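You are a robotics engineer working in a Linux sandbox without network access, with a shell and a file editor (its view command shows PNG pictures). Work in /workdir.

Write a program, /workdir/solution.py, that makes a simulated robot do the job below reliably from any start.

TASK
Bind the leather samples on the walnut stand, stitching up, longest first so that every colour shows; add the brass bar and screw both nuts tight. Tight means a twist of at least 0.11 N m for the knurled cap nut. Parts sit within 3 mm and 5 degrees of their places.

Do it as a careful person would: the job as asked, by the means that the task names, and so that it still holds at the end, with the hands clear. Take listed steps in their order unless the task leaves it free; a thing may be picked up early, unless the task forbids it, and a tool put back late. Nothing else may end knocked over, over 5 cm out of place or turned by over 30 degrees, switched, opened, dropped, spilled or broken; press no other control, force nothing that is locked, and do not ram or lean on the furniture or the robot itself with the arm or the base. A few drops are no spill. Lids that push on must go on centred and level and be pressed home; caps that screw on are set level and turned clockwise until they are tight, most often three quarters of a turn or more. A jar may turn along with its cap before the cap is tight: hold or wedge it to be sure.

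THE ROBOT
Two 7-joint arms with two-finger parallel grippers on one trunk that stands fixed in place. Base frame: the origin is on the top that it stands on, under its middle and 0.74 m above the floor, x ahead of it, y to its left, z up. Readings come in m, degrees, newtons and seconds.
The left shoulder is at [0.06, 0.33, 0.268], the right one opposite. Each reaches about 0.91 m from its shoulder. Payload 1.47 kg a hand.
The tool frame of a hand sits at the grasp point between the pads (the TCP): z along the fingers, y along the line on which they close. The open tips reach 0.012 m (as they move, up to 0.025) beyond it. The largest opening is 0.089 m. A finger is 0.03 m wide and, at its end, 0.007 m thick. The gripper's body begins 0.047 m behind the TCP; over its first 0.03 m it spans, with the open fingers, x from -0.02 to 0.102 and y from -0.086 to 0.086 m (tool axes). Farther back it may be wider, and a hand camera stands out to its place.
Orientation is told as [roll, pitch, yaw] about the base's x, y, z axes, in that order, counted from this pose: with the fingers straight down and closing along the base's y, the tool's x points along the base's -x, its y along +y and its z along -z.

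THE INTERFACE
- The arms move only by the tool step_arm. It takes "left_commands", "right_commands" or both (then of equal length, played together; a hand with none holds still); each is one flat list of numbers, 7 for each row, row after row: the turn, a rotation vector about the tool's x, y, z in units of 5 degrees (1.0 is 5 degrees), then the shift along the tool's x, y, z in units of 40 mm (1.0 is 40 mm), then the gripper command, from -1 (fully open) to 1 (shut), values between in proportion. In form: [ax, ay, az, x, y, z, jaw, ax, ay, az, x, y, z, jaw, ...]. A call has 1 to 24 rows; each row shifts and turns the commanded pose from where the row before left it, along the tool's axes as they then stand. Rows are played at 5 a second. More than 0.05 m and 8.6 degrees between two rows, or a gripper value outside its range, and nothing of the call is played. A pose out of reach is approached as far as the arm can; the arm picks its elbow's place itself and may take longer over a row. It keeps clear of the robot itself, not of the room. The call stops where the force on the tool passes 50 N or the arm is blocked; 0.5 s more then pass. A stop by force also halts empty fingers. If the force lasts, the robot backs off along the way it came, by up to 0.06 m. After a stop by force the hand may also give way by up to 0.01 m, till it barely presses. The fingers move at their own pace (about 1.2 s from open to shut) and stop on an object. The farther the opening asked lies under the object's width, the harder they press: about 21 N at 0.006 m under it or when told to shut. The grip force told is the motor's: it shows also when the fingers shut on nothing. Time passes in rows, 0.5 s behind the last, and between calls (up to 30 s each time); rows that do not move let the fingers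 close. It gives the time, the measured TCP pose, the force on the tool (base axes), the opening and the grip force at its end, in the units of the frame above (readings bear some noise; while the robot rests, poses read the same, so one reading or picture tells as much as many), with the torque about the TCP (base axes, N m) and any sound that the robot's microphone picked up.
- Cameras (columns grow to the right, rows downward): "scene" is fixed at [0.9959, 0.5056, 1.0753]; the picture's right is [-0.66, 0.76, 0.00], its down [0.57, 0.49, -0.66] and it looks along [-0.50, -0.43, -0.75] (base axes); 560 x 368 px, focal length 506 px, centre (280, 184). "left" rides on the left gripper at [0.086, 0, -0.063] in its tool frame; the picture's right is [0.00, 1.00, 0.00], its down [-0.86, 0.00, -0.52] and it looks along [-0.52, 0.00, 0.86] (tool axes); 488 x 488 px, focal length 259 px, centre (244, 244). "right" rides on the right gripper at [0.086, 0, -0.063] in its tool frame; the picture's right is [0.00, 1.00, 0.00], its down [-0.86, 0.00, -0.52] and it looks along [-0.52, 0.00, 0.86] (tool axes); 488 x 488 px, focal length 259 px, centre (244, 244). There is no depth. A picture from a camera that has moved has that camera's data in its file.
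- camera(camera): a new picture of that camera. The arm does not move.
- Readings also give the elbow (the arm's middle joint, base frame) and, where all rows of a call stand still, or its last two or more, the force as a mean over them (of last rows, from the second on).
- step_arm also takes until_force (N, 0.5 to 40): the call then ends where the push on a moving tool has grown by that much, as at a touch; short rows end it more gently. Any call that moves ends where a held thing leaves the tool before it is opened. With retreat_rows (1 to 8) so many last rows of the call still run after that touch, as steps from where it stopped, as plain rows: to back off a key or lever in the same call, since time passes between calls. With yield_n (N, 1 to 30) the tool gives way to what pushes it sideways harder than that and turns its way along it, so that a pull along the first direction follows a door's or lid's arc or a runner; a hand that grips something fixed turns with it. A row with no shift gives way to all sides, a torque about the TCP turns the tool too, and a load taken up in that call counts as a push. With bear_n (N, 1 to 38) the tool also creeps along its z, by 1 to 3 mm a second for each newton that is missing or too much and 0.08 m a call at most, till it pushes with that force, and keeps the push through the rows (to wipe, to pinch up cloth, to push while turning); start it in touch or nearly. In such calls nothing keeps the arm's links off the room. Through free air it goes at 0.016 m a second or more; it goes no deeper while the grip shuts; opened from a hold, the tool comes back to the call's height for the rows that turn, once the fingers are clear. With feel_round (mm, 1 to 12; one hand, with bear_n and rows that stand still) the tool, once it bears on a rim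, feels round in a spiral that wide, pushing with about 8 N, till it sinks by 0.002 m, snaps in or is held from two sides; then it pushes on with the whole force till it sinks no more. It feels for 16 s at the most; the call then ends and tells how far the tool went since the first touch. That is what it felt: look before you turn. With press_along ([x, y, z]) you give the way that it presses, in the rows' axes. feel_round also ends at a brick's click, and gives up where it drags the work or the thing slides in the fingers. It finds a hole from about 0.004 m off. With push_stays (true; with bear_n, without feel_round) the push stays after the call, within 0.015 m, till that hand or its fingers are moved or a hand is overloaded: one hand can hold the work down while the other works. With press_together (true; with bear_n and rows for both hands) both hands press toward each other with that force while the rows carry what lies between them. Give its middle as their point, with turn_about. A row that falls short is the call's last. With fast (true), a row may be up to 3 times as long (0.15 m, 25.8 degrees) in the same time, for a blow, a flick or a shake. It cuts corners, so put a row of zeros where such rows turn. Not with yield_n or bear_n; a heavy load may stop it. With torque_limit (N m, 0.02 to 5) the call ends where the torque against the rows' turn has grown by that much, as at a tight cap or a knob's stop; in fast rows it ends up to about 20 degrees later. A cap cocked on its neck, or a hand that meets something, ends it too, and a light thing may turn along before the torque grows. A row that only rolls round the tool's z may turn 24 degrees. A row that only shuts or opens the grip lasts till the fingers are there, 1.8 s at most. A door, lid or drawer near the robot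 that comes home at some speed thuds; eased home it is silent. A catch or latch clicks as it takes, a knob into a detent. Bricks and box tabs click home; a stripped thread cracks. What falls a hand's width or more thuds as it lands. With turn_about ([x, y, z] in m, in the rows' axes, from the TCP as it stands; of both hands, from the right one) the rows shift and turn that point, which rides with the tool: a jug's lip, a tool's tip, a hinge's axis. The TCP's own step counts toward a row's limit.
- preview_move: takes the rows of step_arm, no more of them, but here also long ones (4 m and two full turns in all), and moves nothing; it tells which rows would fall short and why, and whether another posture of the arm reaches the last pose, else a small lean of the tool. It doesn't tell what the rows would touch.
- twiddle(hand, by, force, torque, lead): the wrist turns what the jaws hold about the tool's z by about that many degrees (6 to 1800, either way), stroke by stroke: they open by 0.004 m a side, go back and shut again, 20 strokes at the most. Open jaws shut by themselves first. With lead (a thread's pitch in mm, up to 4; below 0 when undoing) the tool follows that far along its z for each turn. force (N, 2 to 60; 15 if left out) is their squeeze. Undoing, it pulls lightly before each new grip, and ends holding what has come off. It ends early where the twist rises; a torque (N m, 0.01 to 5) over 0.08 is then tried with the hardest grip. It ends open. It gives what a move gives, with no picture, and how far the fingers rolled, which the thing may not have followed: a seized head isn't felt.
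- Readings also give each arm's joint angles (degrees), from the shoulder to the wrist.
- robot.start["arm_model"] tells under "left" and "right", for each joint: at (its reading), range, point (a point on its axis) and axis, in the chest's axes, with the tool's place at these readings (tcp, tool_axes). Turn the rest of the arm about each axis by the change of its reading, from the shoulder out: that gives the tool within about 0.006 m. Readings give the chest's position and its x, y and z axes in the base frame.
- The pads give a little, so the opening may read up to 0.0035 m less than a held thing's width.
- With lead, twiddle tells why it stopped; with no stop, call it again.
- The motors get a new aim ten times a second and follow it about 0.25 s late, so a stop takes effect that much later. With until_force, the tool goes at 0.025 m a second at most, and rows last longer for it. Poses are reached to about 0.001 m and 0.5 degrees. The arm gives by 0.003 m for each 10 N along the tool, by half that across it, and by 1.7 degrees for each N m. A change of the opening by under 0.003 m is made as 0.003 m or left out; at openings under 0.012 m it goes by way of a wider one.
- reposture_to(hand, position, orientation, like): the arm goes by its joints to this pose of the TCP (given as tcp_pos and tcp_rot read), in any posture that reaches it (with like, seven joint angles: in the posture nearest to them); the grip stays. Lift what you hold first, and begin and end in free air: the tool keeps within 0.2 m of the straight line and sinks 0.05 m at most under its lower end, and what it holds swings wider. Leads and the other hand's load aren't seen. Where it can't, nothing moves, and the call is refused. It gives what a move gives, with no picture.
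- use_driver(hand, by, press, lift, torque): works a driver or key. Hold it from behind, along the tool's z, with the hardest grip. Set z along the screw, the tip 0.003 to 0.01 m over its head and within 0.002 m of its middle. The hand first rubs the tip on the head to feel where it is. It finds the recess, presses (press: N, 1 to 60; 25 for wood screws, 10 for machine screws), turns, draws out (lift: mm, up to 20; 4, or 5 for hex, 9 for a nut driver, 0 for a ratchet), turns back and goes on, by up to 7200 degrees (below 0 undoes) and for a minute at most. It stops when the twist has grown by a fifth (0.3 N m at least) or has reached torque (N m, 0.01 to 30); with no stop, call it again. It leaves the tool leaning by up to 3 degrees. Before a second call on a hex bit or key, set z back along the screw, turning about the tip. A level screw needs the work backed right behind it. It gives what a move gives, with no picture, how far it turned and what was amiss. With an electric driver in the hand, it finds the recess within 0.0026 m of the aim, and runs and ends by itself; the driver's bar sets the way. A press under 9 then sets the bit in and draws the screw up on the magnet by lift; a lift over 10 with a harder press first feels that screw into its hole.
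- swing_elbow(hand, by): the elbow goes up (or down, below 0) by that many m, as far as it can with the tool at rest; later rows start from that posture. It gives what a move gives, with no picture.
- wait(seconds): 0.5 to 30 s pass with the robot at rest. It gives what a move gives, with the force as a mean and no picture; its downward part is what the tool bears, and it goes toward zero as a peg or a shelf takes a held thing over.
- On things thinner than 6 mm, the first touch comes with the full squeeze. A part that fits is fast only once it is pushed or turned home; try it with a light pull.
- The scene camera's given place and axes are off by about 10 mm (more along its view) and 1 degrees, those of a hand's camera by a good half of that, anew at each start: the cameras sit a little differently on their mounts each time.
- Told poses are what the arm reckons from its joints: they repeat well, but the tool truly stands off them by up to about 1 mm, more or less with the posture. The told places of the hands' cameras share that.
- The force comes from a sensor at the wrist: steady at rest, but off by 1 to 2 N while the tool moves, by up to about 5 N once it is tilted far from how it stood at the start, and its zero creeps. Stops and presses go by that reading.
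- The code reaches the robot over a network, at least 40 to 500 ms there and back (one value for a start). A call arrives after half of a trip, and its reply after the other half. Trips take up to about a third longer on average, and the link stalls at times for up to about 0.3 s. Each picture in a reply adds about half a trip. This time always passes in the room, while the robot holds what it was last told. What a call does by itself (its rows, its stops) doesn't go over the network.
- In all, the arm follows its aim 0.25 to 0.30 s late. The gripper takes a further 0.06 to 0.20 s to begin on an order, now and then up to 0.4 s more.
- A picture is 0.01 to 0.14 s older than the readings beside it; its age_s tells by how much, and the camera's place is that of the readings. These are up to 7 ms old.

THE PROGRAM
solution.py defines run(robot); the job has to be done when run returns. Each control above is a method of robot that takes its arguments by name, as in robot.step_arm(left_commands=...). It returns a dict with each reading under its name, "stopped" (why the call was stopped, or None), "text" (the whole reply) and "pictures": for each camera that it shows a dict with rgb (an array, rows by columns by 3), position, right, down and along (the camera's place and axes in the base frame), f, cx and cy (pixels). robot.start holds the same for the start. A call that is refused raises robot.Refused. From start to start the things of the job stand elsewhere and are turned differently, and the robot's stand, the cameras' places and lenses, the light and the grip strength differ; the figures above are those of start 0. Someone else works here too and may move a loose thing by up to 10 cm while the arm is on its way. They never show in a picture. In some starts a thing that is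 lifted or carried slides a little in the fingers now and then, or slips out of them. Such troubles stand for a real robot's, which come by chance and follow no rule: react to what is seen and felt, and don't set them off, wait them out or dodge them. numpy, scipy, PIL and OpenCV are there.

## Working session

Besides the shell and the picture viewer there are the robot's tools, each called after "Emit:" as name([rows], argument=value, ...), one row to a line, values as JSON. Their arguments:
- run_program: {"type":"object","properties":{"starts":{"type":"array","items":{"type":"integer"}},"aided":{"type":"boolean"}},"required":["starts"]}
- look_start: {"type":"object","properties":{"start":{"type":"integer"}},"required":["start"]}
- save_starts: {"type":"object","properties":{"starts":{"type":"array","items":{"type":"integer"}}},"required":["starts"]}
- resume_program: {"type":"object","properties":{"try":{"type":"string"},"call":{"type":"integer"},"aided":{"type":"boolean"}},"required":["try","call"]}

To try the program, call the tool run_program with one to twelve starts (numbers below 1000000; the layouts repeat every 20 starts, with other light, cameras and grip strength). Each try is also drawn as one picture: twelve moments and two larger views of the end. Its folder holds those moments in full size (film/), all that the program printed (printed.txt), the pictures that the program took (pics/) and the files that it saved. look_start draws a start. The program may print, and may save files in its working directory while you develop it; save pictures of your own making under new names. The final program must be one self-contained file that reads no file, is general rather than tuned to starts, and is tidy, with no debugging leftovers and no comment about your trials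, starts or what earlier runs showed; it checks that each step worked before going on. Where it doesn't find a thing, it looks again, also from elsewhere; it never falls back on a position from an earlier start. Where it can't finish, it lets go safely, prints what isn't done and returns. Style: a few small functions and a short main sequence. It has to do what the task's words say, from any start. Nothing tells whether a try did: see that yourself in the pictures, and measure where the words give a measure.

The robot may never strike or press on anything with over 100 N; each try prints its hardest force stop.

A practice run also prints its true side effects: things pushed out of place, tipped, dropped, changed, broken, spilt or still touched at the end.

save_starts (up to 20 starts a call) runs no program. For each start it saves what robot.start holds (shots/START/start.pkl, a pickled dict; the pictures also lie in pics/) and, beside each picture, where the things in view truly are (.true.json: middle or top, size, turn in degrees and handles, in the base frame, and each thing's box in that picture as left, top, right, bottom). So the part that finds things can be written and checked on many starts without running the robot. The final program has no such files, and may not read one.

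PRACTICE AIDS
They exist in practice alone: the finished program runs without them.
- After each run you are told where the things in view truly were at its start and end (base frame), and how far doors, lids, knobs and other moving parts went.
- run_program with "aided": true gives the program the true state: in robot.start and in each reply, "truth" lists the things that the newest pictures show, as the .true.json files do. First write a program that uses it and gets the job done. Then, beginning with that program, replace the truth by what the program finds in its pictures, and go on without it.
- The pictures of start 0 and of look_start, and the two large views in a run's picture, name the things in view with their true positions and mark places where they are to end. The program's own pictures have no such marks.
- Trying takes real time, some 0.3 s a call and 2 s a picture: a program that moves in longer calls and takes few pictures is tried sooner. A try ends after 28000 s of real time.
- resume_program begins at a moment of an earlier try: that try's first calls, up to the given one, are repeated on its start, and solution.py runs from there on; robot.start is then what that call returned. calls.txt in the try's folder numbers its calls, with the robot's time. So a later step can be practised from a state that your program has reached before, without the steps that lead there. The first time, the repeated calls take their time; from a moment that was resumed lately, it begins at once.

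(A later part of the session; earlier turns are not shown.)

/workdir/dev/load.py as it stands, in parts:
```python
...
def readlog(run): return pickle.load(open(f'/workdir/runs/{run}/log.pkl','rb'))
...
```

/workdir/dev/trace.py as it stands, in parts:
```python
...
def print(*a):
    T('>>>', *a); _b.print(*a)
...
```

```bash
cd /workdir; cat dev/trace.py dev/log.py dev/st.py dev/state.py dev/load.py tr.sh; ls dev runs; nproc
```

```text
# ================================================================ dev tracing
import time as _time, traceback as _tb, builtins as _b
_out = open('trace.txt', 'w')
_state = {'robot': None, 'bench': None}
def T(*a):
    r = _state['robot']
    t = next((x[2]['time'] for x in reversed(r.log) if x[0] != 'note' and 'time' in x[2]), 0) if r else 0
    n = sum(x[0] != 'note' for x in r.log) - 1 if r else 0
    _b.print(f"[{t:6.1f} #{n} cpu{_time.process_time():5.0f}]", *a, file=_out, flush=True)
def print(*a):
    T('>>>', *a); _b.print(*a)
def _desc(x):
    if isinstance(x, np.bool_): return str(x)
    if isinstance(x, np.ndarray) and x.shape == (4, 4): return show(x)
    if isinstance(x, Part): return x.name + (' @' + show(x.frame) if x.frame is not None else '')
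    if isinstance(x, (float, np.floating)): return f'{x:.3f}'
    if isinstance(x, np.ndarray): return str(np.round(x, 3))
    if isinstance(x, tuple): return '(' + ', '.join(_desc(y) for y in x) + ')'
    if isinstance(x, list): return f'[{len(x)}]'
    if isinstance(x, Arm): return x.side
    if isinstance(x, (Bench, View)) or callable(x): return '.'
    if isinstance(x, Box): return 'box ' + show(x.frame) + str(mm(x.half))
    return str(x)[:60]
def _wrap(owner, name, before=True, after=True, args=True):
    f = owner[name] if isinstance(owner, dict) else getattr(owner, name)
    def g(*a, **k):
        if before: T(name, *([_desc(x) for x in a] if args else []))
        r = f(*a, **k)
        if after: T('  ' + name, '->', _desc(r), *[_desc(x) for x in a if isinstance(x, Part)])
        return r
    if isinstance(owner, dict): owner[name] = g
    else: setattr(owner, name, g)
G = globals()
for _n in ('bind', 'fasten', 'thread', 'start_nut', 'tighten', 'let_go', 'put_down'): _wrap(G, _n, after=False)
for _n in ('locate', 'pick_up', 'hover', 'shows_in_place', 'stitching', 'refit', 'fit_nut', 'fit_bar', 'level_mount', 'find_stand', 'find_board'): _wrap(G, _n, before=False)
for _n in ('survey', 'look_round'): _wrap(Bench, _n)
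_wrap(Arm, 'park', after=False)
_choose = Bench.choose
def _c(s, plans, opening):
    r = _choose(s, plans, opening); T('  choose', len(plans), '->', s.arm.side, *([f'{r[0]:.2f}'] + [show(x) for x in r[1]] if r else ['NONE'])); return r
Bench.choose = _c
_move = Arm.move
def _m(s, *goals, **k):
    r = _move(s, *goals, **k)
    if not r: T('    stopped', s.side, str(s.stopped)[:50], show(s.tool), 'goal', show(goals[-1]))
    return r
Arm.move = _m
_use = Arm.use
def _u(s, skill, **k):
    r = _use(s, skill, **k)
    if skill != 'reposture_to' or r: T('    use', skill, k if skill != 'reposture_to' else '', '->', r, show(s.tool), mm(s.opening))
    return r
Arm.use = _u
_fp = Bench.find_parts
def _f(s, views):
    _fp(s, views)
    for p in s.samples: 
        if p not in s.bound: T('   ', _desc(p))
    for b in s.spots: T('    spot', _desc(b))
Bench.find_parts = _f
_look = Arm.look
def _l(s):
    v = _look(s); T('    picture', sum(x[0] == 'camera' for x in _state['robot'].log), s.side, show(v.tool)); _state['robot'].note('mount', s.mount); return v
Arm.look = _l
_init = Bench.__init__
def _i(s, robot): _init(s, robot); _state['bench'] = s
Bench.__init__ = _i
_run = run
_persist = persist
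def persist(bench, step, *a):
    if sum(x[0] != 'note' for x in _state['robot'].log) > G.get('LIMIT', 1100): raise Trouble('dev limit')
    return _persist(bench, step, *a)
_survey = Bench.survey
def _s(s):
    if sum(x[0] != 'note' for x in _state['robot'].log) > G.get('LIMIT', 1100): raise Trouble('dev limit')
    _survey(s)
Bench.survey = _s
def run(robot):
    _state['robot'] = r = Logger(robot)
    try: (G.get('experiment') or _run)(r)
    except Exception: T(_tb.format_exc()); _b.print(_tb.format_exc()[-600:])
    finally: T('end'); r.save()
import pickle, time
class Logger:
    def __init__(s,robot): s._r=robot; s.start=robot.start; s.Refused=robot.Refused; s.log=[('start',{},robot.start)]
    def __getattr__(s,name):
        def call(**kw):
            rep=getattr(s._r,name)(**kw); s.log.append((name,kw,rep)); 
            if 'truth' in rep and rep['truth']: s.truth=rep['truth']
            return rep
        return call
    def note(s,tag,*data): s.log.append(('note',{'tag':tag},data))
    def save(s): pickle.dump(s.log,open('log.pkl','wb'))
def mm(v): return np.round(np.array(v)*1e3,2)
def show(T):
    R=T[:3,:3]; e=np.degrees([np.arctan2(R[2,1],R[2,2]),-np.arcsin(np.clip(R[2,0],-1,1)),np.arctan2(R[1,0],R[0,0])])
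    return "[%.1f %.1f %.1f | %.1f %.1f %.1f]"%(*T[:3,3]*1e3,*e)
def true_things(rep):
    T={}
    for t in rep['truth']: T.setdefault(t['name'],[]).append(t)
    return T

STATE = b'\x80\x04\x95\xad\x15\x00\x00\x00\x00\x00\x00}\x94(\x8c\x06boards\x94]\x94(\x8c\x16numpy._core.multiarray\x94\x8c\x0c_reconstruct\x94\x93\x94\x8c\x05numpy\x94\x8c\x07ndarray\x94\x93\x94K\x00\x85\x94C\x01b\x94\x87\x94R\x94(K\x01K\x04K\x04\x86\x94h\x06\x8c\x05dtype\x94\x93\x94\x8c\x02f8\x94\x89\x88\x87\x94R\x94(K\x03\x8c\x01<\x94NNNJ\xff\xff\xff\xffJ\xff\xff\xff\xffK\x00t\x94b\x89C\x80d\x8eL\xce\xfc\xff\xef?\x1f\xeb%\x10p\x98\\?\x00\x00\x00\x00\x00\x00\x00\x00\xd8\x81sF\x94\xf6\xd2?\x1f\xeb%\x10p\x98\\\xbfd\x8eL\xce\xfc\xff\xef?\x00\x00\x00\x00\x00\x00\x00\x80\\\x8f\xc2\xf5(\\\xcf?\x00\x00\x00\x00\x00\x00\x00\x80\x00\x00\x00\x00\x00\x00\x00\x00\x00\x00\x00\x00\x00\x00\xf0?\x00\x00\x00\x00\x00\x00\x00\x80\x00\x00\x00\x00\x00\x00\x00\x00\x00\x00\x00\x00\x00\x00\x00\x00\x00\x00\x00\x00\x00\x00\x00\x00\x00\x00\x00\x00\x00\x00\xf0?\x94t\x94bh\x05h\x08K\x00\x85\x94h\n\x87\x94R\x94(K\x01K\x04K\x04\x86\x94h\x12\x89C\x80\x12\xcb\'\x8a\x7f\xfa\xef?\xfbc\xff\xd4\xf6\xc2\xa2?\x00\x00\x00\x00\x00\x00\x00\x008\xf8\xc2d\xaa`\xd0?\xfbc\xff\xd4\xf6\xc2\xa2\xbf\x12\xcb\'\x8a\x7f\xfa\xef?\x00\x00\x00\x00\x00\x00\x00\x80\xbb\'\x0f\x0b\xb5\xa6\xc1\xbf\x00\x00\x00\x00\x00\x00\x00\x80\x00\x00\x00\x00\x00\x00\x00\x00\x00\x00\x00\x00\x00\x00\xf0?\x00\x00\x00\x00\x00\x00\x00\x80\x00\x00\x00\x00\x00\x00\x00\x00\x00\x00\x00\x00\x00\x00\x00\x00\x00\x00\x00\x00\x00\x00\x00\x00\x00\x00\x00\x00\x00\x00\xf0?\x94t\x94be\x8c\x07samples\x94}\x94(K\x01h\x05h\x08K\x00\x85\x94h\n\x87\x94R\x94(K\x01K\x04K\x04\x86\x94h\x12\x89C\x80\x00\x00\x00\x00\x00\x00\xf0?\x00\x00\x00\x00\x00\x00\x00\x00\x00\x00\x00\x00\x00\x00\x00\x00\xb8\xaf\x03\xe7\x8c(\xc5?\x00\x00\x00\x00\x00\x00\x00\x00\x00\x00\x00\x00\x00\x00\xf0?\x00\x00\x00\x00\x00\x00\x00\x00J\x9d\x80&\xc2\x86\xcf?\x00\x00\x00\x00\x00\x00\x00\x00\x00\x00\x00\x00\x00\x00\x00\x00\x00\x00\x00\x00\x00\x00\xf0?HP\xfc\x18s\xd7\x92?\x00\x00\x00\x00\x00\x00\x00\x00\x00\x00\x00\x00\x00\x00\x00\x00\x00\x00\x00\x00\x00\x00\x00\x00\x00\x00\x00\x00\x00\x00\xf0?\x94t\x94bK\x02h\x05h\x08K\x00\x85\x94h\n\x87\x94R\x94(K\x01K\x04K\x04\x86\x94h\x12\x89C\x80Gf\xee\x04\x7f\xfb\xef?(X\xbe-\xb7\xf9\xa0?\x00\x00\x00\x00\x00\x00\x00\x00\x82\xe2\xc7\x98\xbb\x96\xc0?(X\xbe-\xb7\xf9\xa0\xbfGf\xee\x04\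x7f\xfb\xef?\x00\x00\x00\x00\x00\x00\x00\x80[B>\xe8\xd9\xac\xaa\xbf\x00\x00\x00\x00\x00\x00\x00\x80\x00\x00\x00\x00\x00\x00\x00\x00\x00\x00\x00\x00\x00\x00\xf0?\x87\x85Z\xd3\xbc\xe3\x94?\x00\x00\x00\x00\x00\x00\x00\x00\x00\x00\x00\x00\x00\x00\x00\x00\x00\x00\x00\x00\x00\x00\x00\x00\x00\x00\x00\x00\x00\x00\xf0?\x94t\x94bK\x03h\x05h\x08K\x00\x85\x94h\n\x87\x94R\x94(K\x01K\x04K\x04\x86\x94h\x12\x89C\x80\x86\x10\x9d.\xf5\xfb\xef?`X\xf7-\x12\x15\xa0?\x00\x00\x00\x00\x00\x00\x00\x00\x9cU\x9f\xab\xad\xd8\xbf?`X\xf7-\x12\x15\xa0\xbf\x86\x10\x9d.\xf5\xfb\xef?\x00\x00\x00\x00\x00\x00\x00\x80\xb7@\x82\xe2\xc7\x98\xcb\xbf\x00\x00\x00\x00\x00\x00\x00\x80\x00\x00\x00\x00\x00\x00\x00\x00\x00\x00\x00\x00\x00\x00\xf0?\xa1g\xb3\xeas\xb5\x95?\x00\x00\x00\x00\x00\x00\x00\x00\x00\x00\x00\x00\x00\x00\x00\x00\x00\x00\x00\x00\x00\x00\x00\x00\x00\x00\x00\x00\x00\x00\xf0?\x94t\x94bK\x04h\x05h\x08K\x00\x85\x94h\n\x87\x94R\x94(K\x01K\x04K\x04\x86\x94h\x12\x89C\x80d\x8eL\xce\xfc\xff\xef?\x1f\xeb%\x10p\x98\\?\x00\x00\x00\x00\x00\x00\x00\x00\x0c\x93\xa9\x82QI\xc5?\x1f\xeb%\x10p\x98\\\xbfd\x8eL\xce\xfc\xff\xef?\x00\x00\x00\x00\x00\x00\x00\x801w-!\x1f\xf4\xc4?\x00\x00\x00\x00\x00\x00\x00\x80\x00\x00\x00\x00\x00\x00\x00\x00\x00\x00\x00\x00\x00\x00\xf0?Eio\xf0\x85\xc9\x94?\x00\x00\x00\x00\x00\x00\x00\x00\x00\x00\x00\x00\x00\x00\x00\x00\x00\x00\x00\x00\x00\x00\x00\x00\x00\x00\x00\x00\x00\x00\xf0?\x94t\x94bK\x05h\x05h\x08K\x00\x85\x94h\n\x87\x94R\x94(K\x01K\x04K\x04\x86\x94h\x12\x89C\x80Gf\xee\x04\x7f\xfb\xef?(X\xbe-\xb7\xf9\xa0?\x00\x00\x00\x00\x00\x00\x00\x00\xa8\xc6K7\x89A\xc0?(X\xbe-\xb7\xf9\xa0\xbfGf\xee\x04\x7f\xfb\xef?\x00\x00\x00\x00\x00\x00\x00\x80l\x9aw\x9c\xa2#\xc1\xbf\x00\x00\x00\x00\x00\x00\x00\x80\x00\x00\x00\x00\x00\x00\x00\x00\x00\x00\x00\x00\x00\x00\xf0?Q\xda\x1b|a2\x95?\x00\x00\x00\x00\x00\x00\x00\x00\x00\x00\x00\x00\x00\x00\x00\x00\x00\x00\x00\x00\x00\x00\x00\x00\x00\x00\x00\x00\x00\x00\xf0?\x94t\x94bK\x06h\x05h\x08K\x00\x85\x94h\n\x87\x94R\x94(K\x01K\x04K\x04\x86\x94h\x12\x89C\x80g\x05\xbfx\x02\xfb\xef?\'\xdc\xf7\xc9X\xde\xa1?\x00\x00\x00\x00\x00\x00\x00\x00\x9c3\xa2\xb47\xf8\xd2?\'\xdc\xf7\xc9X\xde\xa1\xbfg\x05\xbfx\x02\xfb\xef?\x00\x00\x00\x00\x00\x00\x00\x80c\xeeZB>\xe8\xc1\xbf\x00\x00\x00\x00\x00\x00\x00\x80\x00\x00\x00\x00\x00\x00\x00\x00\x00\x00\x00\x00\x00\x00\xf0?\x0e\xbe0\x99*\x18\x95?\x00\x00\x00\x00\x00\x00\x00\x00\x00\x00\x00\x00\x00\x00\x00\x00\x00\x00\x00\x00\x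00\x00\x00\x00\x00\x00\x00\x00\x00\x00\xf0?\x94t\x94bK\x07h\x05h\x08K\x00\x85\x94h\n\x87\x94R\x94(K\x01K\x04K\x04\x86\x94h\x12\x89C\x80d\x8eL\xce\xfc\xff\xef?\x1f\xeb%\x10p\x98\\?\x00\x00\x00\x00\x00\x00\x00\x00\x93\x18\x04V\x0e-\xd6?\x1f\xeb%\x10p\x98\\\xbfd\x8eL\xce\xfc\xff\xef?\x00\x00\x00\x00\x00\x00\x00\x80\x87\x85Z\xd3\xbc\xe3\xc4?\x00\x00\x00\x00\x00\x00\x00\x80\x00\x00\x00\x00\x00\x00\x00\x00\x00\x00\x00\x00\x00\x00\xf0?Eio\xf0\x85\xc9\x94?\x00\x00\x00\x00\x00\x00\x00\x00\x00\x00\x00\x00\x00\x00\x00\x00\x00\x00\x00\x00\x00\x00\x00\x00\x00\x00\x00\x00\x00\x00\xf0?\x94t\x94bK\x08h\x05h\x08K\x00\x85\x94h\n\x87\x94R\x94(K\x01K\x04K\x04\x86\x94h\x12\x89C\x80Gf\xee\x04\x7f\xfb\xef?(X\xbe-\xb7\xf9\xa0?\x00\x00\x00\x00\x00\x00\x00\x00\xaa\xf1\xd2Mb\x10\xd4?(X\xbe-\xb7\xf9\xa0\xbfGf\xee\x04\x7f\xfb\xef?\x00\x00\x00\x00\x00\x00\x00\x80\x03x\x0b$(~\xcc\xbf\x00\x00\x00\x00\x00\x00\x00\x80\x00\x00\x00\x00\x00\x00\x00\x00\x00\x00\x00\x00\x00\x00\xf0?\x0e\xbe0\x99*\x18\x95?\x00\x00\x00\x00\x00\x00\x00\x00\x00\x00\x00\x00\x00\x00\x00\x00\x00\x00\x00\x00\x00\x00\x00\x00\x00\x00\x00\x00\x00\x00\xf0?\x94t\x94bK\th\x05h\x08K\x00\x85\x94h\n\x87\x94R\x94(K\x01K\x04K\x04\x86\x94h\x12\x89C\x80\x86\x10\x9d.\xf5\xfb\xef?`X\xf7-\x12\x15\xa0?\x00\x00\x00\x00\x00\x00\x00\x009EGr\xf9\x0f\xd5?`X\xf7-\x12\x15\xa0\xbf\x86\x10\x9d.\xf5\xfb\xef?\x00\x00\x00\x00\x00\x00\x00\x80\x8a\x1fc\xeeZB\xae\xbf\x00\x00\x00\x00\x00\x00\x00\x80\x00\x00\x00\x00\x00\x00\x00\x00\x00\x00\x00\x00\x00\x00\xf0?\x0e\xbe0\x99*\x18\x95?\x00\x00\x00\x00\x00\x00\x00\x00\x00\x00\x00\x00\x00\x00\x00\x00\x00\x00\x00\x00\x00\x00\x00\x00\x00\x00\x00\x00\x00\x00\xf0?\x94t\x94bK\nh\x05h\x08K\x00\x85\x94h\n\x87\x94R\x94(K\x01K\x04K\x04\x86\x94h\x12\x89C\x80d\x8eL\xce\xfc\xff\xef?\x1f\xeb%\x10p\x98\\\xbf\x00\x00\x00\x00\x00\x00\x00\x00\x07\xce\x19Q\xda\x1b\xd8?\x1f\xeb%\x10p\x98\\?d\x8eL\xce\xfc\xff\xef?\x00\x00\x00\x00\x00\x00\x00\x00\xf6\xb9\xda\x8a\xfde\xcf?\x00\x00\x00\x00\x00\x00\x00\x00\x00\x00\x00\x00\x00\x00\x00\x00\x00\x00\x00\x00\x00\x00\xf0?\x0e\xbe0\x99*\x18\x95?\x00\x00\x00\x00\x00\x00\x00\x00\x00\x00\x00\x00\x00\x00\x00\x00\x00\x00\x00\x00\x00\x00\x00\x00\x00\x00\x00\x00\x00\x00\xf0?\x94t\x94bu\x8c\x05bound\x94K\x0c\x8c\x05spots\x94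]\x94\x8c\x04side\x94\x8c\x04left\x94\x8c\x05stand\x94h\x05h\x08K\x00\x85\x94h\n\x87\x94R\x94(K\x01K\x04K\x04\x86\x94h\x12\x89C\x80>R\xcc\xee\x08\xeb\xef?1\x0e(\x11\xa8M\xb2?\x00\x00\x00\x00\x00\x00\x00\x008\xf8\xc2d\xaa`\xd0?1\x0e(\x11\xa8M\xb2\xbf>R\xcc\xee\x08\xeb\xef?\x00\x00\x00\x00\x00\x00\x00\x80\xf4\xfd\xd4x\xe9&\xb1?\x00\x00\x00\x00\x00\x00\x00\x80\x00\x00\x00\x00\x00\x00\x00\x00\x00\x00\x00\x00\x00\x00\xf0?-C\x1c\xeb\xe26\x1a?\x00\x00\x00\x00\x00\x00\x00\x00\x00\x00\x00\x00\x00\x00\x00\x00\x00\x00\x00\x00\x00\x00\x00\x00\x00\x00\x00\x00\x00\x00\xf0?\x94t\x94b\x8c\x06mounts\x94}\x94(\x8c\x04left\x94h\x05h\x08K\x00\x85\x94h\n\x87\x94R\x94(K\x01K\x04K\x04\x86\x94h\x0f\x8c\x02f8\x94\x89\x88\x87\x94R\x94(K\x03h\x13NNNJ\xff\xff\xff\xffJ\xff\xff\xff\xffK\x00t\x94b\x89C\x80\x0b\x8a\xacJ\xed\xe3g?r,\xa7\x9d\x91n\xeb\xbf3\xf6\xa6\xff\x08z\xe0\xbf\xa9\xef\xa1@S\x1c\xb7?j\x11\xa9_\xcc\xfe\xef?)\x8a\xce\xb8\xb7\xea\x86?\x19\xdc,\xcfc\x8e\x8a\xbf\xb1\xbbp\x82\xf2~\x1a\xbfy\xaeE\xd8SH\x91?\xd4\xbbVL\x1by\xe0\xbf\x10\xde*W\xcem\xeb?}Y\xb5nl\xb0\xad\xbf\x00\x00\x00\x00\x00\x00\x00\x00\x00\x00\x00\x00\x00\x00\x00\x00\x00\x00\x00\x00\x00\x00\x00\x00\x00\x00\x00\x00\x00\x00\xf0?\x94t\x94b\x8c\x05right\x94h\x05h\x08K\x00\x85\x94h\n\x87\x94R\x94(K\x01K\x04K\x04\x86\x94hp\x89C\x80\xae\xc0\x8d.\xe8R}?\xd4C\xac\x1c"r\xeb\xbf\xdd\xd9&\'\xc1s\xe0\xbf\xb1\xdfS\xb2\xae\xbf\xb4?\xc9\x16Y(\xc2\xff\xef?H\x1a\xfa\xd9cLs?\x7f.\x16C\x17\xd7x?\x87\xe0\x1b\x04\xf1\x0fX?#`2\xdc&\xc4f\xbf\xec\x0c\xc1h\xfcs\xe0\xbf)M\x0e\xcf3r\xeb?8\xb6ig\x04M\xb1\xbf\x00\x00\x00\x00\x00\x00\x00\x00\x00\x00\x00\x00\x00\x00\x00\x00\x00\x00\x00\x00\x00\x00\x00\x00\x00\x00\x00\x00\x00\x00\xf0?\x94t\x94bu\x8c\x05model\x94}\x94(\x8c\x04left\x94}\x94(\x8c\x02at\x94]\x94(G@Q\x8b\x85\x1e\xb8Q\xecG\xc0?\x87\xae\x14z\xe1HG\xc0=8Q\xeb\x85\x1e\xb8G@]\xe1\xeb\x85\x1e\xb8RG\xc0-\x99\x99\x99\x99\x99\x9aG@V-p\xa3\xd7\n=G\xc0`\xe0\xa3\xd7\n=qe\x8c\x05range\x94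]\x94(]\x94(G\xc0e\xe0\x00\x00\x00\x00\x00G@e\xe0\x00\x00\x00\x00\x00e]\x94(G\xc0]\x00\x00\x00\x00\x00\x00G@]\x80\x00\x00\x00\x00\x00e]\x94(G\xc0e\xe0\x00\x00\x00\x00\x00G@e\xe0\x00\x00\x00\x00\x00e]\x94(G\xc0\x08\x00\x00\x00\x00\x00\x00G@f\xa0\x00\x00\x00\x00\x00e]\x94(G\xc0e\xe0\x00\x00\x00\x00\x00G@e\xe0\x00\x00\x00\x00\x00e]\x94(G\xc0W\xc0\x00\x00\x00\x00\x00G@f@\x00\x00\x00\x00\x00e]\x94(G\xc0e\xe0\x00\x00\x00\x00\x00G@e\xe0\x00\x00\x00\x00\x00ee\x8c\x05point\x94]\x94(]\x94(G?\xae\xb8Q\xeb\x85\x1e\xb8G?\xd5\x1e\xb8Q\xeb\x85\x1fG\x00\x00\x00\x00\x00\x00\x00\x00e]\x94(G?\xae\xb8Q\xeb\x85\x1e\xb8G?\xd5\x1e\xb8Q\xeb\x85\x1fG\x00\x00\x00\x00\x00\x00\x00\x00e]\x94(G?\x80bM\xd2\xf1\xa9\xfcG?\xdeW\xa7\x86\xc2&\x81G?\xcf\xf9rGE8\xefe]\x94(G?\xa7>\xab6z\x0f\x91G?\xdc\x8c\xe7\x03\xaf\xb7\xe9G?\xd1\x84M\x01:\x92\xa3e]\x94(G?\xd3]\xccc\xf1A G?\xcb\xb9\x8c~($\x0bG?\xd5\xcf\xaa\xcd\x9e\x83\xe4e]\x94(G?\xd3]\xccc\xf1A G?\xcb\xb9\x8c~($\x0bG?\xd5\xcf\xaa\xcd\x9e\x83\xe4e]\x94(G?\xd6\xcd\x9e\x83\xe4%\xafG?\xc4\xd9\xe8>BZ\xeeG?\xcf1\x8f\xc5\x04\x81oee\x8c\x04axis\x94]\x94(]\x94(G\x00\x00\x00\x00\x00\x00\x00\x00G\x00\x00\x00\x00\x00\x00\x00\x00G\xbf\xf0\x00\x00\x00\x00\x00\x00e]\x94(G?\xee\x1a6\xe2\xeb\x1cCG?\xd5\xb3\xd0|\x84\xb5\xddG\x00\x00\x00\x00\x00\x00\x00\x00e]\x94(G?\xc6\xb1\xc42\xcaW\xa8G\xbf\xdf|\xed\x91hr\xb0G\xbf\xebF\xdc]c\x88fe]\x94(G?\xe5\xc1\xbd\xa5\x11\x9c\xe0G?\xe5\xff.H\xe8\xa7\x1eG\xbf\xd0V\xd5\xcf\xaa\xcd\x9fe]\x94(G\xbf\xe6\x9b\xa5\xe3S\xf7\xcfG?\xe6\xa3\x05S&\x17\xc2G?\x97\x8dO\xdf;dZe]\x94(G?\xe6\xa3\xd7\n=p\xa4G?\xe6\x9dIQ\x82\xa9\x93G?*6\xe2\xeb\x1cC-e]\x94(G?*6\xe2\xeb\x1cC-G\xbf@bM\xd2\xf1\xa9\xfcG?\xf0\x00\x00\x00\x00\x00\x00ee\x8c\x06slides\x94]\x94(\x89\x89\x89\x89\x89\x89\x89e\x8c\x03tcp\x94]\x94(G?\xd6\xcb\xfb\x15\xb5s\xebG?\xc4\xd9\xe8>BZ\xeeG?\xb8\t\xd4\x95\x18*\x99e\x8c\ttool_axes\x94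]\x94(]\x94(G\xbf\xf0\x00\x00\x00\x00\x00\x00G?PbM\xd2\xf1\xa9\xfcG?*6\xe2\xeb\x1cC-e]\x94(G?PbM\xd2\xf1\xa9\xfcG?\xf0\x00\x00\x00\x00\x00\x00G?@bM\xd2\xf1\xa9\xfce]\x94(G\xbf*6\xe2\xeb\x1cC-G?@bM\xd2\xf1\xa9\xfcG\xbf\xf0\x00\x00\x00\x00\x00\x00eeu\x8c\x05right\x94}\x94(h\x7f]\x94(G@Z5\x1e\xb8Q\xeb\x85G\xc0D\x1dp\xa3\xd7\n=G\xc0U\xfa=p\xa3\xd7\nG@[\xbb\x85\x1e\xb8Q\xecG\xc0D\xef\\(\xf5\xc2\x8fG@R\xdb\x85\x1e\xb8Q\xecG\xc0b\xb7\n=p\xa3\xd7eh\x81]\x94(]\x94(G\xc0e\xe0\x00\x00\x00\x00\x00G@e\xe0\x00\x00\x00\x00\x00e]\x94(G\xc0]\x00\x00\x00\x00\x00\x00G@]\x80\x00\x00\x00\x00\x00e]\x94(G\xc0e\xe0\x00\x00\x00\x00\x00G@e\xe0\x00\x00\x00\x00\x00e]\x94(G\xc0\x08\x00\x00\x00\x00\x00\x00G@f\xa0\x00\x00\x00\x00\x00e]\x94(G\xc0e\xe0\x00\x00\x00\x00\x00G@e\xe0\x00\x00\x00\x00\x00e]\x94(G\xc0W\xc0\x00\x00\x00\x00\x00G@f@\x00\x00\x00\x00\x00e]\x94(G\xc0e\xe0\x00\x00\x00\x00\x00G@e\xe0\x00\x00\x00\x00\x00eeh\x8a]\x94(]\x94(G?\xae\xb8Q\xeb\x85\x1e\xb8G\xbf\xd5\x1e\xb8Q\xeb\x85\x1fG\x00\x00\x00\x00\x00\x00\x00\x00e]\x94(G?\xae\xb8Q\xeb\x85\x1e\xb8G\xbf\xd5\x1e\xb8Q\xeb\x85\x1fG\x00\x00\x00\x00\x00\x00\x00\x00e]\x94(G?\xbb\xc0\x1a6\xe2\xeb\x1cG\xbf\xe0i\xadB\xc3\xc9\xefG?\xcc\xa23\x9c\x0e\xbe\xe0e]\x94(G?\xc4S\x8e\xf3Mj\x16G\xbf\xdf\xe0\xde\xd2\x88\xcepG?\xcc\xcc\xcc\xcc\xcc\xcc\xcde]\x94(G?\xde\xf6\x94Fs\x81\xd8G\xbf\xd7\x98\xc7\xe2\x82@\xb8G?\xc8\xf5\xc2\x8f\\(\xf6e]\x94(G?\xde\xf6\x94Fs\x81\xd8G\xbf\xd7\x98\xc7\xe2\x82@\xb8G?\xc8\xf5\xc2\x8f\\(\xf6e]\x94(G?\xe1\x96R\xbd<6\x11G\xbf\xd5&\xe9x\xd4\xfd\xf4G?\xb9\x16\x87+\x02\x0cJeeh\x93]\x94(]\x94(G\x00\x00\x00\x00\x00\x00\x00\x00G\x00\x00\x00\x00\x00\x00\x00\x00G?\xf0\x00\x00\x00\x00\x00\x00e]\x94(G\xbf\xee\xef4\xd6\xa1a\xe5G\xbf\xd0`\xaad\xc2\xf88G\x00\x00\x00\x00\x00\x00\x00\x00e]\x94(G?\xc5(\x8c\xe7\x03\xaf\xb8G\xbf\xe3\xfaC\xfe\\\x91\xd1G?\xe8n\x97\x8dO\xdf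;e]\x94(G\xbf\xcd}\xbfH\x7f\xcb\x92G?\xe7Mj\x16\x1eOvG?\xe4\xa7\x1d\xe6\x9a\xd4,e]\x94(G?\xea\xc5m\\\xfa\xac\xdaG?\xdf+\x02\x0cI\xba^G\xbf\xd0\r\x1bqu\x8e"e]\x94(G\xbf\xe0\x1b\x08\x9a\x02u%G?\xeb\xa6\xb5\x0b\x0f\'\xbbG\xbfJ6\xe2\xeb\x1cC-e]\x94(G?R\x05\xbc\x01\xa3n/G\xbf3\xa9*0U2aG\xbf\xf0\x00\x00\x00\x00\x00\x00eeh\x9c]\x94(\x89\x89\x89\x89\x89\x89\x89eh\x9e]\x94(G?\xe1\x97\xf6+j\xe7\xd5G\xbf\xd5&\xe9x\xd4\xfd\xf4G\xbf\xaa\x85\x87\x93\xdd\x97\xf6eh\xa0]\x94(]\x94(G\xbf\xf0\x00\x00\x00\x00\x00\x00G?R\x05\xbc\x01\xa3n/G\xbfR\x05\xbc\x01\xa3n/e]\x94(G?S\xa9*0U2aG?\xf0\x00\x00\x00\x00\x00\x00G\xbf3\xa9*0U2ae]\x94(G?R\x05\xbc\x01\xa3n/G\xbf3\xa9*0U2aG\xbf\xf0\x00\x00\x00\x00\x00\x00eeuu\x8c\x03jaw\x94}\x94(hiG?\xea;\xf6\xc6W\xa3\xbfhtG\xbf\xdf"\x987Y\xf2(u\x8c\x05reads\x94}\x94(\x8c\x07stopped\x94N\x8c\x04time\x94G@\x90H\x00\x00\x00\x00\x00\x8c\x0cleft_tcp_pos\x94]\x94(G?\xd1\xf5Y\xb3\xd0|\x85G\xbf\xb1a\xe4\xf7e\xfd\x8bG?\xa3\x81\xd7\xdb\xf4\x87\xfde\x8c\x0cleft_tcp_rot\x94]\x94(G?\xb9\x99\x99\x99\x99\x99\x9aG?\xc9\x99\x99\x99\x99\x99\x9aG?\xb9\x99\x99\x99\x99\x99\x9ae\x8c\x12left_contact_force\x94]\x94(G\xbf\xd9\x99\x99\x99\x99\x99\x9aG?\xb9\x99\x99\x99\x99\x99\x9aG\xbf\xe6ffffffe\x8c\x0fleft_mean force\x94]\x94(G\xbf\xd8\xf5\xc2\x8f\\(\xf6G?\xb4z\xe1G\xae\x14{G\xbf\xde\xb8Q\xeb\x85\x1e\xb8e\x8c\x0eleft_ft_torque\x94]\x94(G\xbf\x84z\xe1G\xae\x14{G\xbf\xa4z\xe1G\xae\x14{G?\x94z\xe1G\xae\x14{e\x8c\x12left_gripper_width\x94G?\x91\xb7\x17X\xe2\x19e\x8c\x11left_finger_force\x94G@1ffffff\x8c\x11left_joint angles\x94]\x94(G\xc0*\x99\x99\x99\x99\x99\x9aG@Q\x19\x99\x99\x99\x99\x9aG@T\xcc\xcc\xcc\xcc\xcc\xcdG@_S33333G\xc0R\xd9\x99\x99\x99\x99\x9aG@R \x00\x00\x00\x00\x00G\xc0Q\xe0\x00\x00\x00\x00\x00e\x8c\nleft_elbow\x94]\x94(G?\xd5\xb0\x89\xa0\'RTG?\xd5\xe3S\xf7\xce\xd9\x17G?\xd7\xae\x14z\xe1G\xaee\x8c\rright_tcp_pos\x94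]\x94(G?\xd7x\x03F\xdc]dG\xbf\xe2\xcb)^\x9e\x1b\tG?\xd4U2a|\x1b\xdae\x8c\rright_tcp_rot\x94]\x94(G\x00\x00\x00\x00\x00\x00\x00\x00G?\xb9\x99\x99\x99\x99\x99\x9aG\xc0S\xf9\x99\x99\x99\x99\x9ae\x8c\x13right_contact_force\x94]\x94(G\xbf\xd3333333G\xbf\xe3333333G\xbf\xe0\x00\x00\x00\x00\x00\x00e\x8c\x10right_mean force\x94]\x94(G\xbf\xd7\xae\x14z\xe1G\xaeG\xbf\xe4z\xe1G\xae\x14{G\xbf\xe4(\xf5\xc2\x8f\\)e\x8c\x0fright_ft_torque\x94]\x94(G?\xb1\xeb\x85\x1e\xb8Q\xecG\xbf\x94z\xe1G\xae\x14{G\xbf\x94z\xe1G\xae\x14{e\x8c\x13right_gripper_width\x94G?\xb0\xf9\tk\xb9\x8c~\x8c\x12right_finger_force\x94G\x00\x00\x00\x00\x00\x00\x00\x00\x8c\x12right_joint angles\x94]\x94(G\xc0B\xcc\xcc\xcc\xcc\xcc\xcdG\xc0.\x99\x99\x99\x99\x99\x9aG\xc0\x00\xcc\xcc\xcc\xcc\xcc\xcdG@]\x80\x00\x00\x00\x00\x00G\xbf\xe0\x00\x00\x00\x00\x00\x00G@SS33333G\xc0as33333e\x8c\x0bright_elbow\x94]\x94(G?\xa3\x81\xd7\xdb\xf4\x87\xfdG\xbf\xd4\'RT`\xaaeG?\xe2\r\x1bqu\x8e"e\x8c.left joints allow a turn about the tool\'s z of\x94]\x94(G@Y\x00\x00\x00\x00\x00\x00G\xc0q\x80\x00\x00\x00\x00\x00e\x8c\x0echest position\x94]\x94(G?\x1a6\xe2\xeb\x1cC-G\xbf*6\xe2\xeb\x1cC-G?\xd1&\xe9x\xd4\xfd\xf4e\x8c\nchest axes\x94]\x94(]\x94(G?\xf0\x00\x00\x00\x00\x00\x00G\x00\x00\x00\x00\x00\x00\x00\x00G\x00\x00\x00\x00\x00\x00\x00\x00e]\x94(G\x00\x00\x00\x00\x00\x00\x00\x00G?\xf0\x00\x00\x00\x00\x00\x00G\x00\x00\x00\x00\x00\x00\x00\x00e]\x94(G\x00\x00\x00\x00\x00\x00\x00\x00G\x00\x00\x00\x00\x00\x00\x00\x00G?\xf0\x00\x00\x00\x00\x00\x00eeuu.'
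def restore(robot):
    S = pickle.loads(STATE); robot.start = dict(S['reads'], arm_model=S['model']); robot.log[0] = ('start', {}, robot.start)
    b = Bench(robot); b.stand = S['stand']; b.boards = S['boards']; b.bound = b.parts[:S['bound']]
    for a in b.arms: a.mount = S['mounts'][a.side]; a.jaw = S['jaw'][a.side]
    b.arm = b.arms[S['side'] == 'right']
    for k, s in enumerate(b.samples):
        s.frame = S['samples'][k + 1]; middle = shift(*s.box().frame[:2, 3]) @ turn(z=heading(s.frame))
        b.pedestals.append(Box(middle, (0.008 - s.length / 2, s.length / 2 - 0.008), (-0.012, 0.012), (0, SAMPLE_REST - SAMPLE_THICK)))
        if s in b.bound: s.frame = None
    return b
def truly(robot, word):
    return [(mm(t['centre']).tolist(), t['yaw'], t['tilt']) for t in robot.truth if word in t['name']]
"""python dev/state.py RUN CALL -> writes dev/st.py holding the bench state as of that call (from the trace)"""
import sys,re; sys.path.insert(0,'/workdir')
from dev.load import *
exec(source('/workdir/dev/log.py'))
run,call=sys.argv[1],int(sys.argv[2])
def P(txt):
    n=[float(x) for x in re.search(r'\[(-?[\d.]+) (-?[\d.]+) (-?[\d.]+) \| (-?[\d.]+) (-?[\d.]+) (-?[\d.]+)\]',txt).groups()]
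    return pose(Rotation.from_euler('xyz',n[3:],degrees=True).as_matrix(),np.array(n[:3])/1e3)
log=readlog(run); arms,V=replay(run,globals()); S=dict(boards=[],samples={},bound=-1,spots=[],side='left'); names=[]
for l in open(f'/workdir/runs/{run}/trace.txt'):
    m=re.search(r'#(\d+)',l)
    if not m or int(m.group(1))>call: continue
    if 'level_mount ->' in l: S['stand']=P(l)
    if 'find_board ->' in l: S['boards'].append(P(l))
    m=re.search(r'\]     sample (\d+) @',l)
    if m and int(m.group(1)) not in S['samples']: S['samples'][int(m.group(1))]=P(l)
    m=re.search(r'\] (bind|fasten) \. ([^@\n]*)',l)
    if m and m.group(2).strip() not in names: names.append(m.group(2).strip())
    m=re.search(r'picture \d+ (left|right)',l)
    if m: S['side']=m.group(1)
S['bound']=len(names)-1; S['mounts']={s:a.mount for s,a in arms.items()}; S['model']=log[0][2]['arm_model']
calls=[x for x in log if x[0]!='note']; S['jaw']={s:-1.0 for s in arms}; S['reads']={}
for n,kw,r in calls[:call+1]:
    for s in arms:
        if n=='step_arm' and s+'_commands' in kw: S['jaw'][s]=kw[s+'_commands'][-1]
    if 'left_tcp_pos' in r and n!='preview_move': S['reads']={k:v for k,v in r.items() if k not in('pictures','truth','text','arm_model')}
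open('/workdir/dev/st.py','w').write('\nSTATE = '+repr(pickle.dumps(S))+'''
def restore(robot):
    S = pickle.loads(STATE); robot.start = dict(S['reads'], arm_model=S['model']); robot.log[0] = ('start', {}, robot.start)
    b = Bench(robot); b.stand = S['stand']; b.boards = S['boards']; b.bound = b.parts[:S['bound']]
    for a in b.arms: a.mount = S['mounts'][a.side]; a.jaw = S['jaw'][a.side]
    b.arm = b.arms[S['side'] == 'right']
    for k, s in enumerate(b.samples):
        s.frame = S['samples'][k + 1]; middle = shift(*s.box().frame[:2, 3]) @ turn(z=heading(s.frame))
        b.pedestals.append(Box(middle, (0.008 - s.length / 2, s.length / 2 - 0.008), (-0.012, 0.012), (0, SAMPLE_REST - SAMPLE_THICK)))
        if s in b.bound: s.frame = None
    return b
def truly(robot, word):
    return [(mm(t['centre']).tolist(), t['yaw'], t['tilt']) for t in robot.truth if word in t['name']]
''')
print(S['bound'],S['side'],S['jaw'])
import pickle, sys, glob
sys.path.insert(0,'/workdir')
def source(*extra):
    return ''.join(open(f).read() for f in sorted(glob.glob('/workdir/src/*.py'))+list(extra))
def readlog(run): return pickle.load(open(f'/workdir/runs/{run}/log.pkl','rb'))
import numpy as np
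class FakeRobot:
    def __init__(s,start): s.start=start
def replay(run, G):
    """arms, list of (tag, view, truth)"""
    log=readlog(run); robot=FakeRobot(log[0][2]); arms={s:G['Arm'](robot,s) for s in ('left','right')}; out=[]
    for i,(n,kw,rep) in enumerate(log):
        if n=='note':
            if kw['tag']=='mount': out[-1][1].arm.mount=rep[0]
            continue
        if 'left_tcp_pos' in rep and n!='preview_move':
            for a in arms.values(): a.read(rep)
        if n=='camera' and kw['camera']!='scene':
            side=kw['camera']; v=G['View'](rep['pictures'][side],arms[side]); v.index=i
            tag=log[i+1][1]['tag'] if i+1<len(log) and log[i+1][0]=='note' else None
            v.rgb=rep['pictures'][side]['rgb']
            out.append((tag,v,rep.get('truth')))
    return arms,out
def montage(ims,n,path='/workdir/m.png'):
    import cv2
    ims=[np.dstack([i]*3) if i.ndim==2 else i for i in ims]
    while len(ims)%n: ims.append(ims[0]*0)
    cv2.imwrite(path,np.vstack([np.hstack(ims[k:k+n]) for k in range(0,len(ims),n)]).astype(np.uint8)[...,::-1])
RUNS=['016_start0','016_start8','016_start9','016_start14','017_start20','017_start28','017_start34','017_start39']
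#!/bin/bash
# tr.sh run pattern [before] [max]
grep -B${3:-6} -m${4:-3} -E "$2" /workdir/runs/$1/trace.txt | sed -E 's/ +/ /g; s/ cpu ?[0-9]+//; s/stopped in row [0-9]+ \((left|right) hand\): //; s/-0\.0 /0 /g; s/ 0\.0 / 0 /g' | cut -c1-${W:-210}
dev:
a_geom.py
b_shapes.py
base0.py
c_view.py
cal.pkl
calls.py
d_arm.py
dist.py
e1.py
e2.py
e3.py
e4.py
e5.py
e6.py
e7.py
fing.py
geo.py
geo2.py
geo3.py
geo4.py
iktest.py
kin.py
load.py
log.py
m_left.npy
m_right.npy
s1.py
s2.py
st.py
state.py
stats.py
trace.py
v0.py
x1.py

runs:
002_start1
003_start0
003_start2
004_start1
005_start8
006_start13
006_start4
006_start9
007_start0
007_start2
008_start13
008_start2
009_start2
010_start2
011_start2
012_start2
013_start2
014_start2
015_start14
015_start9
016_start0
016_start14
016_start8
016_start9
017_start20
017_start28
017_start34
017_start39
018_start4
019_start0
019_start1
019_start13
019_start14
019_start19
019_start2
019_start3
019_start5
019_start6
019_start7
019_start8
019_start9
020_start13
2
```

```bash
cd /workdir; for s in 1 2 3 5 6 7 13; do echo "== $s"; grep -E "use twiddle" runs/019_start$s/trace.txt | sed -E 's/ +/ /g; s/ cpu ?[0-9]+//; s/use twiddle//; s/\| [-0-9. ]+\]/]/' | cut -c1-230; done 2>&1 | head -70
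```

```text
== 1
[ 712.0 #549]  {'by': 720, 'lead': 1.0, 'torque': 0.125} -> [246.3 43.3 109.5 ] 27.1
[ 762.7 #551]  {'by': 720, 'lead': 1.0, 'torque': 0.125} -> [246.3 42.9 106.8 ] 26.9
[ 813.6 #553]  {'by': 720, 'lead': 1.0, 'torque': 0.125} -> [245.8 43.1 104.1 ] 25.9
[ 826.1 #555]  {'by': 720, 'lead': 1.0, 'torque': 0.125} -> the twist at the wrist rose to the torque asked for [246.1 43.1 106.0 ] 25.9
[ 839.1 #557]  {'by': 45, 'torque': 0.17} -> the twist at the wrist rose to the torque asked for [246.0 43.0 105.8 ] 25.9
[ 964.0 #635]  {'by': 720, 'lead': 1.0, 'torque': 0.125} -> [244.7 79.1 109.6 ] 27.1
[1014.4 #637]  {'by': 720, 'lead': 1.0, 'torque': 0.125} -> [244.8 78.9 106.4 ] 25.9
[1072.9 #639]  {'by': 720, 'lead': 1.0, 'torque': 0.125} -> the twist at the wrist rose to the torque asked for [244.8 79.2 103.8 ] 26.4
[1081.0 #641]  {'by': 45, 'torque': 0.17} -> [244.7 79.1 106.2 ] 26.4
== 2
[ 588.5 #448]  {'by': 720, 'lead': 1.0, 'torque': 0.125} -> [206.0 27.4 110.8 ] 27.3
[ 639.8 #450]  {'by': 720, 'lead': 1.0, 'torque': 0.125} -> [206.3 27.5 108.5 ] 27.3
[ 690.1 #452]  {'by': 720, 'lead': 1.0, 'torque': 0.125} -> [206.3 27.6 106.4 ] 26.0
[ 703.5 #454]  {'by': 720, 'lead': 1.0, 'torque': 0.125} -> the twist at the wrist rose to the torque asked for [206.7 27.5 107.2 ] 26.0
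[ 715.9 #456]  {'by': 45, 'torque': 0.17} -> the twist at the wrist rose to the torque asked for [207.0 27.1 107.1 ] 26.0
[ 815.2 #498]  {'by': 720, 'lead': 1.0, 'torque': 0.125} -> [202.5 62.9 111.0 ] 26.0
[ 865.5 #500]  {'by': 720, 'lead': 1.0, 'torque': 0.125} -> [202.4 63.0 108.4 ] 26.0
[ 916.8 #502]  {'by': 720, 'lead': 1.0, 'torque': 0.125} -> [202.5 63.4 105.9 ] 26.0
[ 929.9 #504]  {'by': 720, 'lead': 1.0, 'torque': 0.125} -> the twist at the wrist rose to the torque asked for [202.4 62.7 106.5 ] 26.0
[ 943.1 #506]  {'by': 45, 'torque': 0.17} -> the twist at the wrist rose to the torque asked for [202.5 62.7 106.3 ] 26.0
== 3
[ 771.0 #557]  {'by': 720, 'lead': 1.0, 'torque': 0.125} -> [179.0 39.3 110.9 ] 26.1
[ 823.0 #559]  {'by': 720, 'lead': 1.0, 'torque': 0.125} -> [178.2 40.3 107.6 ] 26.1
[ 882.5 #561]  {'by': 720, 'lead': 1.0, 'torque': 0.125} -> the twist at the wrist rose to the torque asked for [178.2 41.0 104.3 ] 26.5
[ 898.5 #563]  {'by': 45, 'torque': 0.17} -> [177.9 41.0 106.4 ] 26.5
== 5
[1127.3 #906]  {'by': 720, 'lead': 1.0, 'torque': 0.125} -> [214.9 46.7 111.3 ] 27.4
[1177.0 #908]  {'by': 720, 'lead': 1.0, 'torque': 0.125} -> [215.1 46.6 109.1 ] 26.3
[1226.5 #910]  {'by': 720, 'lead': 1.0, 'torque': 0.125} -> [215.2 46.4 108.0 ] 27.4
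[1239.0 #912]  {'by': 720, 'lead': 1.0, 'torque': 0.125} -> the twist at the wrist rose to the torque asked for [215.1 46.4 107.8 ] 25.9
[1251.8 #914]  {'by': 45, 'torque': 0.17} -> the twist at the wrist rose to the torque asked for [214.8 46.6 107.5 ] 25.9
[1414.1 #1057]  {'by': 720, 'lead': 1.0, 'torque': 0.125} -> [216.3 82.8 111.0 ] 26.3
[1464.2 #1059]  {'by': 720, 'lead': 1.0, 'torque': 0.125} -> [216.4 82.8 109.4 ] 25.9
[1520.8 #1061]  {'by': 720, 'lead': 1.0, 'torque': 0.125} -> the twist at the wrist rose to the torque asked for [215.8 82.1 106.6 ] 26.3
[1536.9 #1063]  {'by': 45, 'torque': 0.17} -> [215.5 82.2 106.0 ] 25.9
== 6
[ 967.2 #720]  {'by': 720, 'lead': 1.0, 'torque': 0.125} -> [164.1 47.6 110.2 ] 25.8
[1018.1 #722]  {'by': 720, 'lead': 1.0, 'torque': 0.125} -> [164.0 47.3 107.0 ] 25.8
[1069.4 #724]  {'by': 720, 'lead': 1.0, 'torque': 0.125} -> [164.9 47.4 104.4 ] 25.8
[1092.9 #726]  {'by': 720, 'lead': 1.0, 'torque': 0.125} -> the twist at the wrist rose to the torque asked for [164.2 47.3 106.5 ] 25.8
[1105.4 #728]  {'by': 45, 'torque': 0.17} -> the twist at the wrist rose to the torque asked for [164.1 47.1 106.4 ] 25.8
[1526.5 #1014]  {'by': 720, 'lead': 1.0, 'torque': 0.125} -> [164.6 84.5 114.0 ] 25.8
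[1577.0 #1016]  {'by': 720, 'lead': 1.0, 'torque': 0.125} -> [165.1 84.5 110.4 ] 25.8
[1637.6 #1018]  {'by': 720, 'lead': 1.0, 'torque': 0.125} -> the twist at the wrist rose to the torque asked for [164.9 84.6 107.5 ] 25.8
[1650.3 #1020]  {'by': 45, 'torque': 0.17} -> the twist at the wrist rose to the torque asked for [165.0 84.7 107.4 ] 25.8
== 7
[1193.0 #906]  {'by': 720, 'lead': 1.0, 'torque': 0.125} -> [167.7 49.9 110.4 ] 27.2
[1243.2 #908]  {'by': 720, 'lead': 1.0, 'torque': 0.125} -> [168.6 47.5 108.4 ] 26.0
[1300.8 #910]  {'by': 720, 'lead': 1.0, 'torque': 0.125} -> the twist at the wrist rose to the torque asked for [167.7 47.0 104.8 ] 26.0
[1313.8 #912]  {'by': 45, 'torque': 0.17} -> the twist at the wrist rose to the torque asked for [169.4 46.8 105.5 ] 26.0
[1614.9 #1085]  {'by': 720, 'lead': 1.0, 'torque': 0.125} -> [166.0 83.3 111.2 ] 27.2
[1665.9 #1087]  {'by': 720, 'lead': 1.0, 'torque': 0.125} -> [165.7 83.6 108.9 ] 26.4
[1725.8 #1089]  {'by': 720, 'lead': 1.0, 'torque': 0.125} -> the twist at the wrist rose to the torque asked for [166.4 83.9 106.0 ] 27.2
[1740.5 #1091]  {'by': 45, 'torque': 0.17} -> [166.5 83.9 105.7 ] 26.4
== 13
[ 827.4 #564]  {'by': 720, 'lead': 1.0, 'torque': 0.125} -> [253.7 48.2 109.9 ] 25.8
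[ 876.5 #566]  {'by': 720, 'lead': 1.0, 'torque': 0.125} -> [253.9 48.0 107.2 ] 25.8
[ 934.4 #568]  {'by': 720, 'lead': 1.0, 'torque': 0.125} -> the twist at the wrist rose to the torque asked for [254.0 48.5 104.1 ] 25.8
[ 949.5 #570]  {'by': 45, 'torque': 0.17} -> [254.6 48.2 105.7 ] 26.5
[1297.7 #791]  {'by': 720, 'lead': 1.0, 'torque': 0.125} -> [256.1 84.8 111.5 ] 27.2
[1347.3 #793]  {'by': 720, 'lead': 1.0, 'torque': 0.125} -> [255.9 84.8 109.4 ] 25.8
[1398.2 #795]  {'by': 720, 'lead': 1.0, 'torque': 0.125} -> [255.8 85.2 106.9 ] 25.8
[1410.7 #797]  {'by': 720, 'lead': 1.0, 'torque': 0.125} -> the twist at the wrist rose to the torque asked for [257.5 85.0 106.5 ] 25.8
[1423.2 #799]  {'by': 45, 'torque': 0.17} -> the twist at the wrist rose to the torque asked for [257.1 84.8 106.4 ] 26.5
```

```bash
cd /workdir; cat > /tmp/tw.py <<'E'
import sys; sys.path.insert(0,'/workdir')
from dev.load import *
for run in ['019_start3','019_start1']:
    log=readlog(run)
    for i,(n,kw,r) in enumerate([x for x in log if x[0]!='note']):
        if n=='twiddle':
            s=kw['hand']
            print(run,i,kw.get('by'),kw.get('torque'),[l for l in r['text'].split('\n') if not l.startswith(('left_','right_','chest','time','left joints','right joints'))], r[s+'_ft_torque'], [k for k in r if not k.startswith(('left_','right_','chest','time','left joints','right joints'))][:8] if i%50==0 else '')
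E
python /tmp/tw.py | cut -c1-420; tail -n 12 runs/019_start1/printed.txt; ls runs/019_start1
```

```text
019_start3 557 720 0.125 ['fingers rolled: 720.0', 'strokes: 5'] [0.03, -0.08, 0.0] 
019_start3 559 720 0.125 ['fingers rolled: 720.0', 'strokes: 6'] [0.03, -0.08, 0.02] 
019_start3 561 720 0.125 ['fingers rolled: 675.0', 'strokes: 7', 'stopped: the twist at the wrist rose to the torque asked for'] [0.0, -0.13, 0.0] 
019_start3 563 45 0.17 ['fingers rolled: 45.0', 'strokes: 2'] [0.01, -0.04, 0.0] 
019_start1 549 720 0.125 ['fingers rolled: 720.0', 'strokes: 5'] [-0.09, 0.05, 0.02] 
019_start1 551 720 0.125 ['fingers rolled: 720.0', 'strokes: 6'] [-0.05, 0.15, 0.02] 
019_start1 553 720 0.125 ['fingers rolled: 720.0', 'strokes: 6'] [0.0, 0.07, 0.02] 
019_start1 555 720 0.125 ['fingers rolled: 1.0', 'strokes: 2', 'stopped: the twist at the wrist rose to the torque asked for'] [-0.02, -0.01, 0.02] 
019_start1 557 45 0.17 ['fingers rolled: 1.0', 'strokes: 2', 'stopped: the twist at the wrist rose to the torque asked for'] [0.01, 0.09, 0.02] 
019_start1 635 720 0.125 ['fingers rolled: 720.0', 'strokes: 5'] [0.0, 0.06, 0.03] 
019_start1 637 720 0.125 ['fingers rolled: 720.0', 'strokes: 5'] [-0.08, 0.11, 0.04] 
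019_start1 639 720 0.125 ['fingers rolled: 675.0', 'strokes: 7', 'stopped: the twist at the wrist rose to the torque asked for'] [-0.03, 0.06, 0.03] 
019_start1 641 45 0.17 ['fingers rolled: 45.0', 'strokes: 1'] [-0.04, 0.02, 0.03] 
Trouble: something is in the way of the fingers at sample 2.
Trouble: something is in the way of the fingers at sample 5.
The samples are bound and both nuts are tight.
calls.txt
film
film.png
log.pkl
pics
printed.txt
solution.py
trace.txt
```

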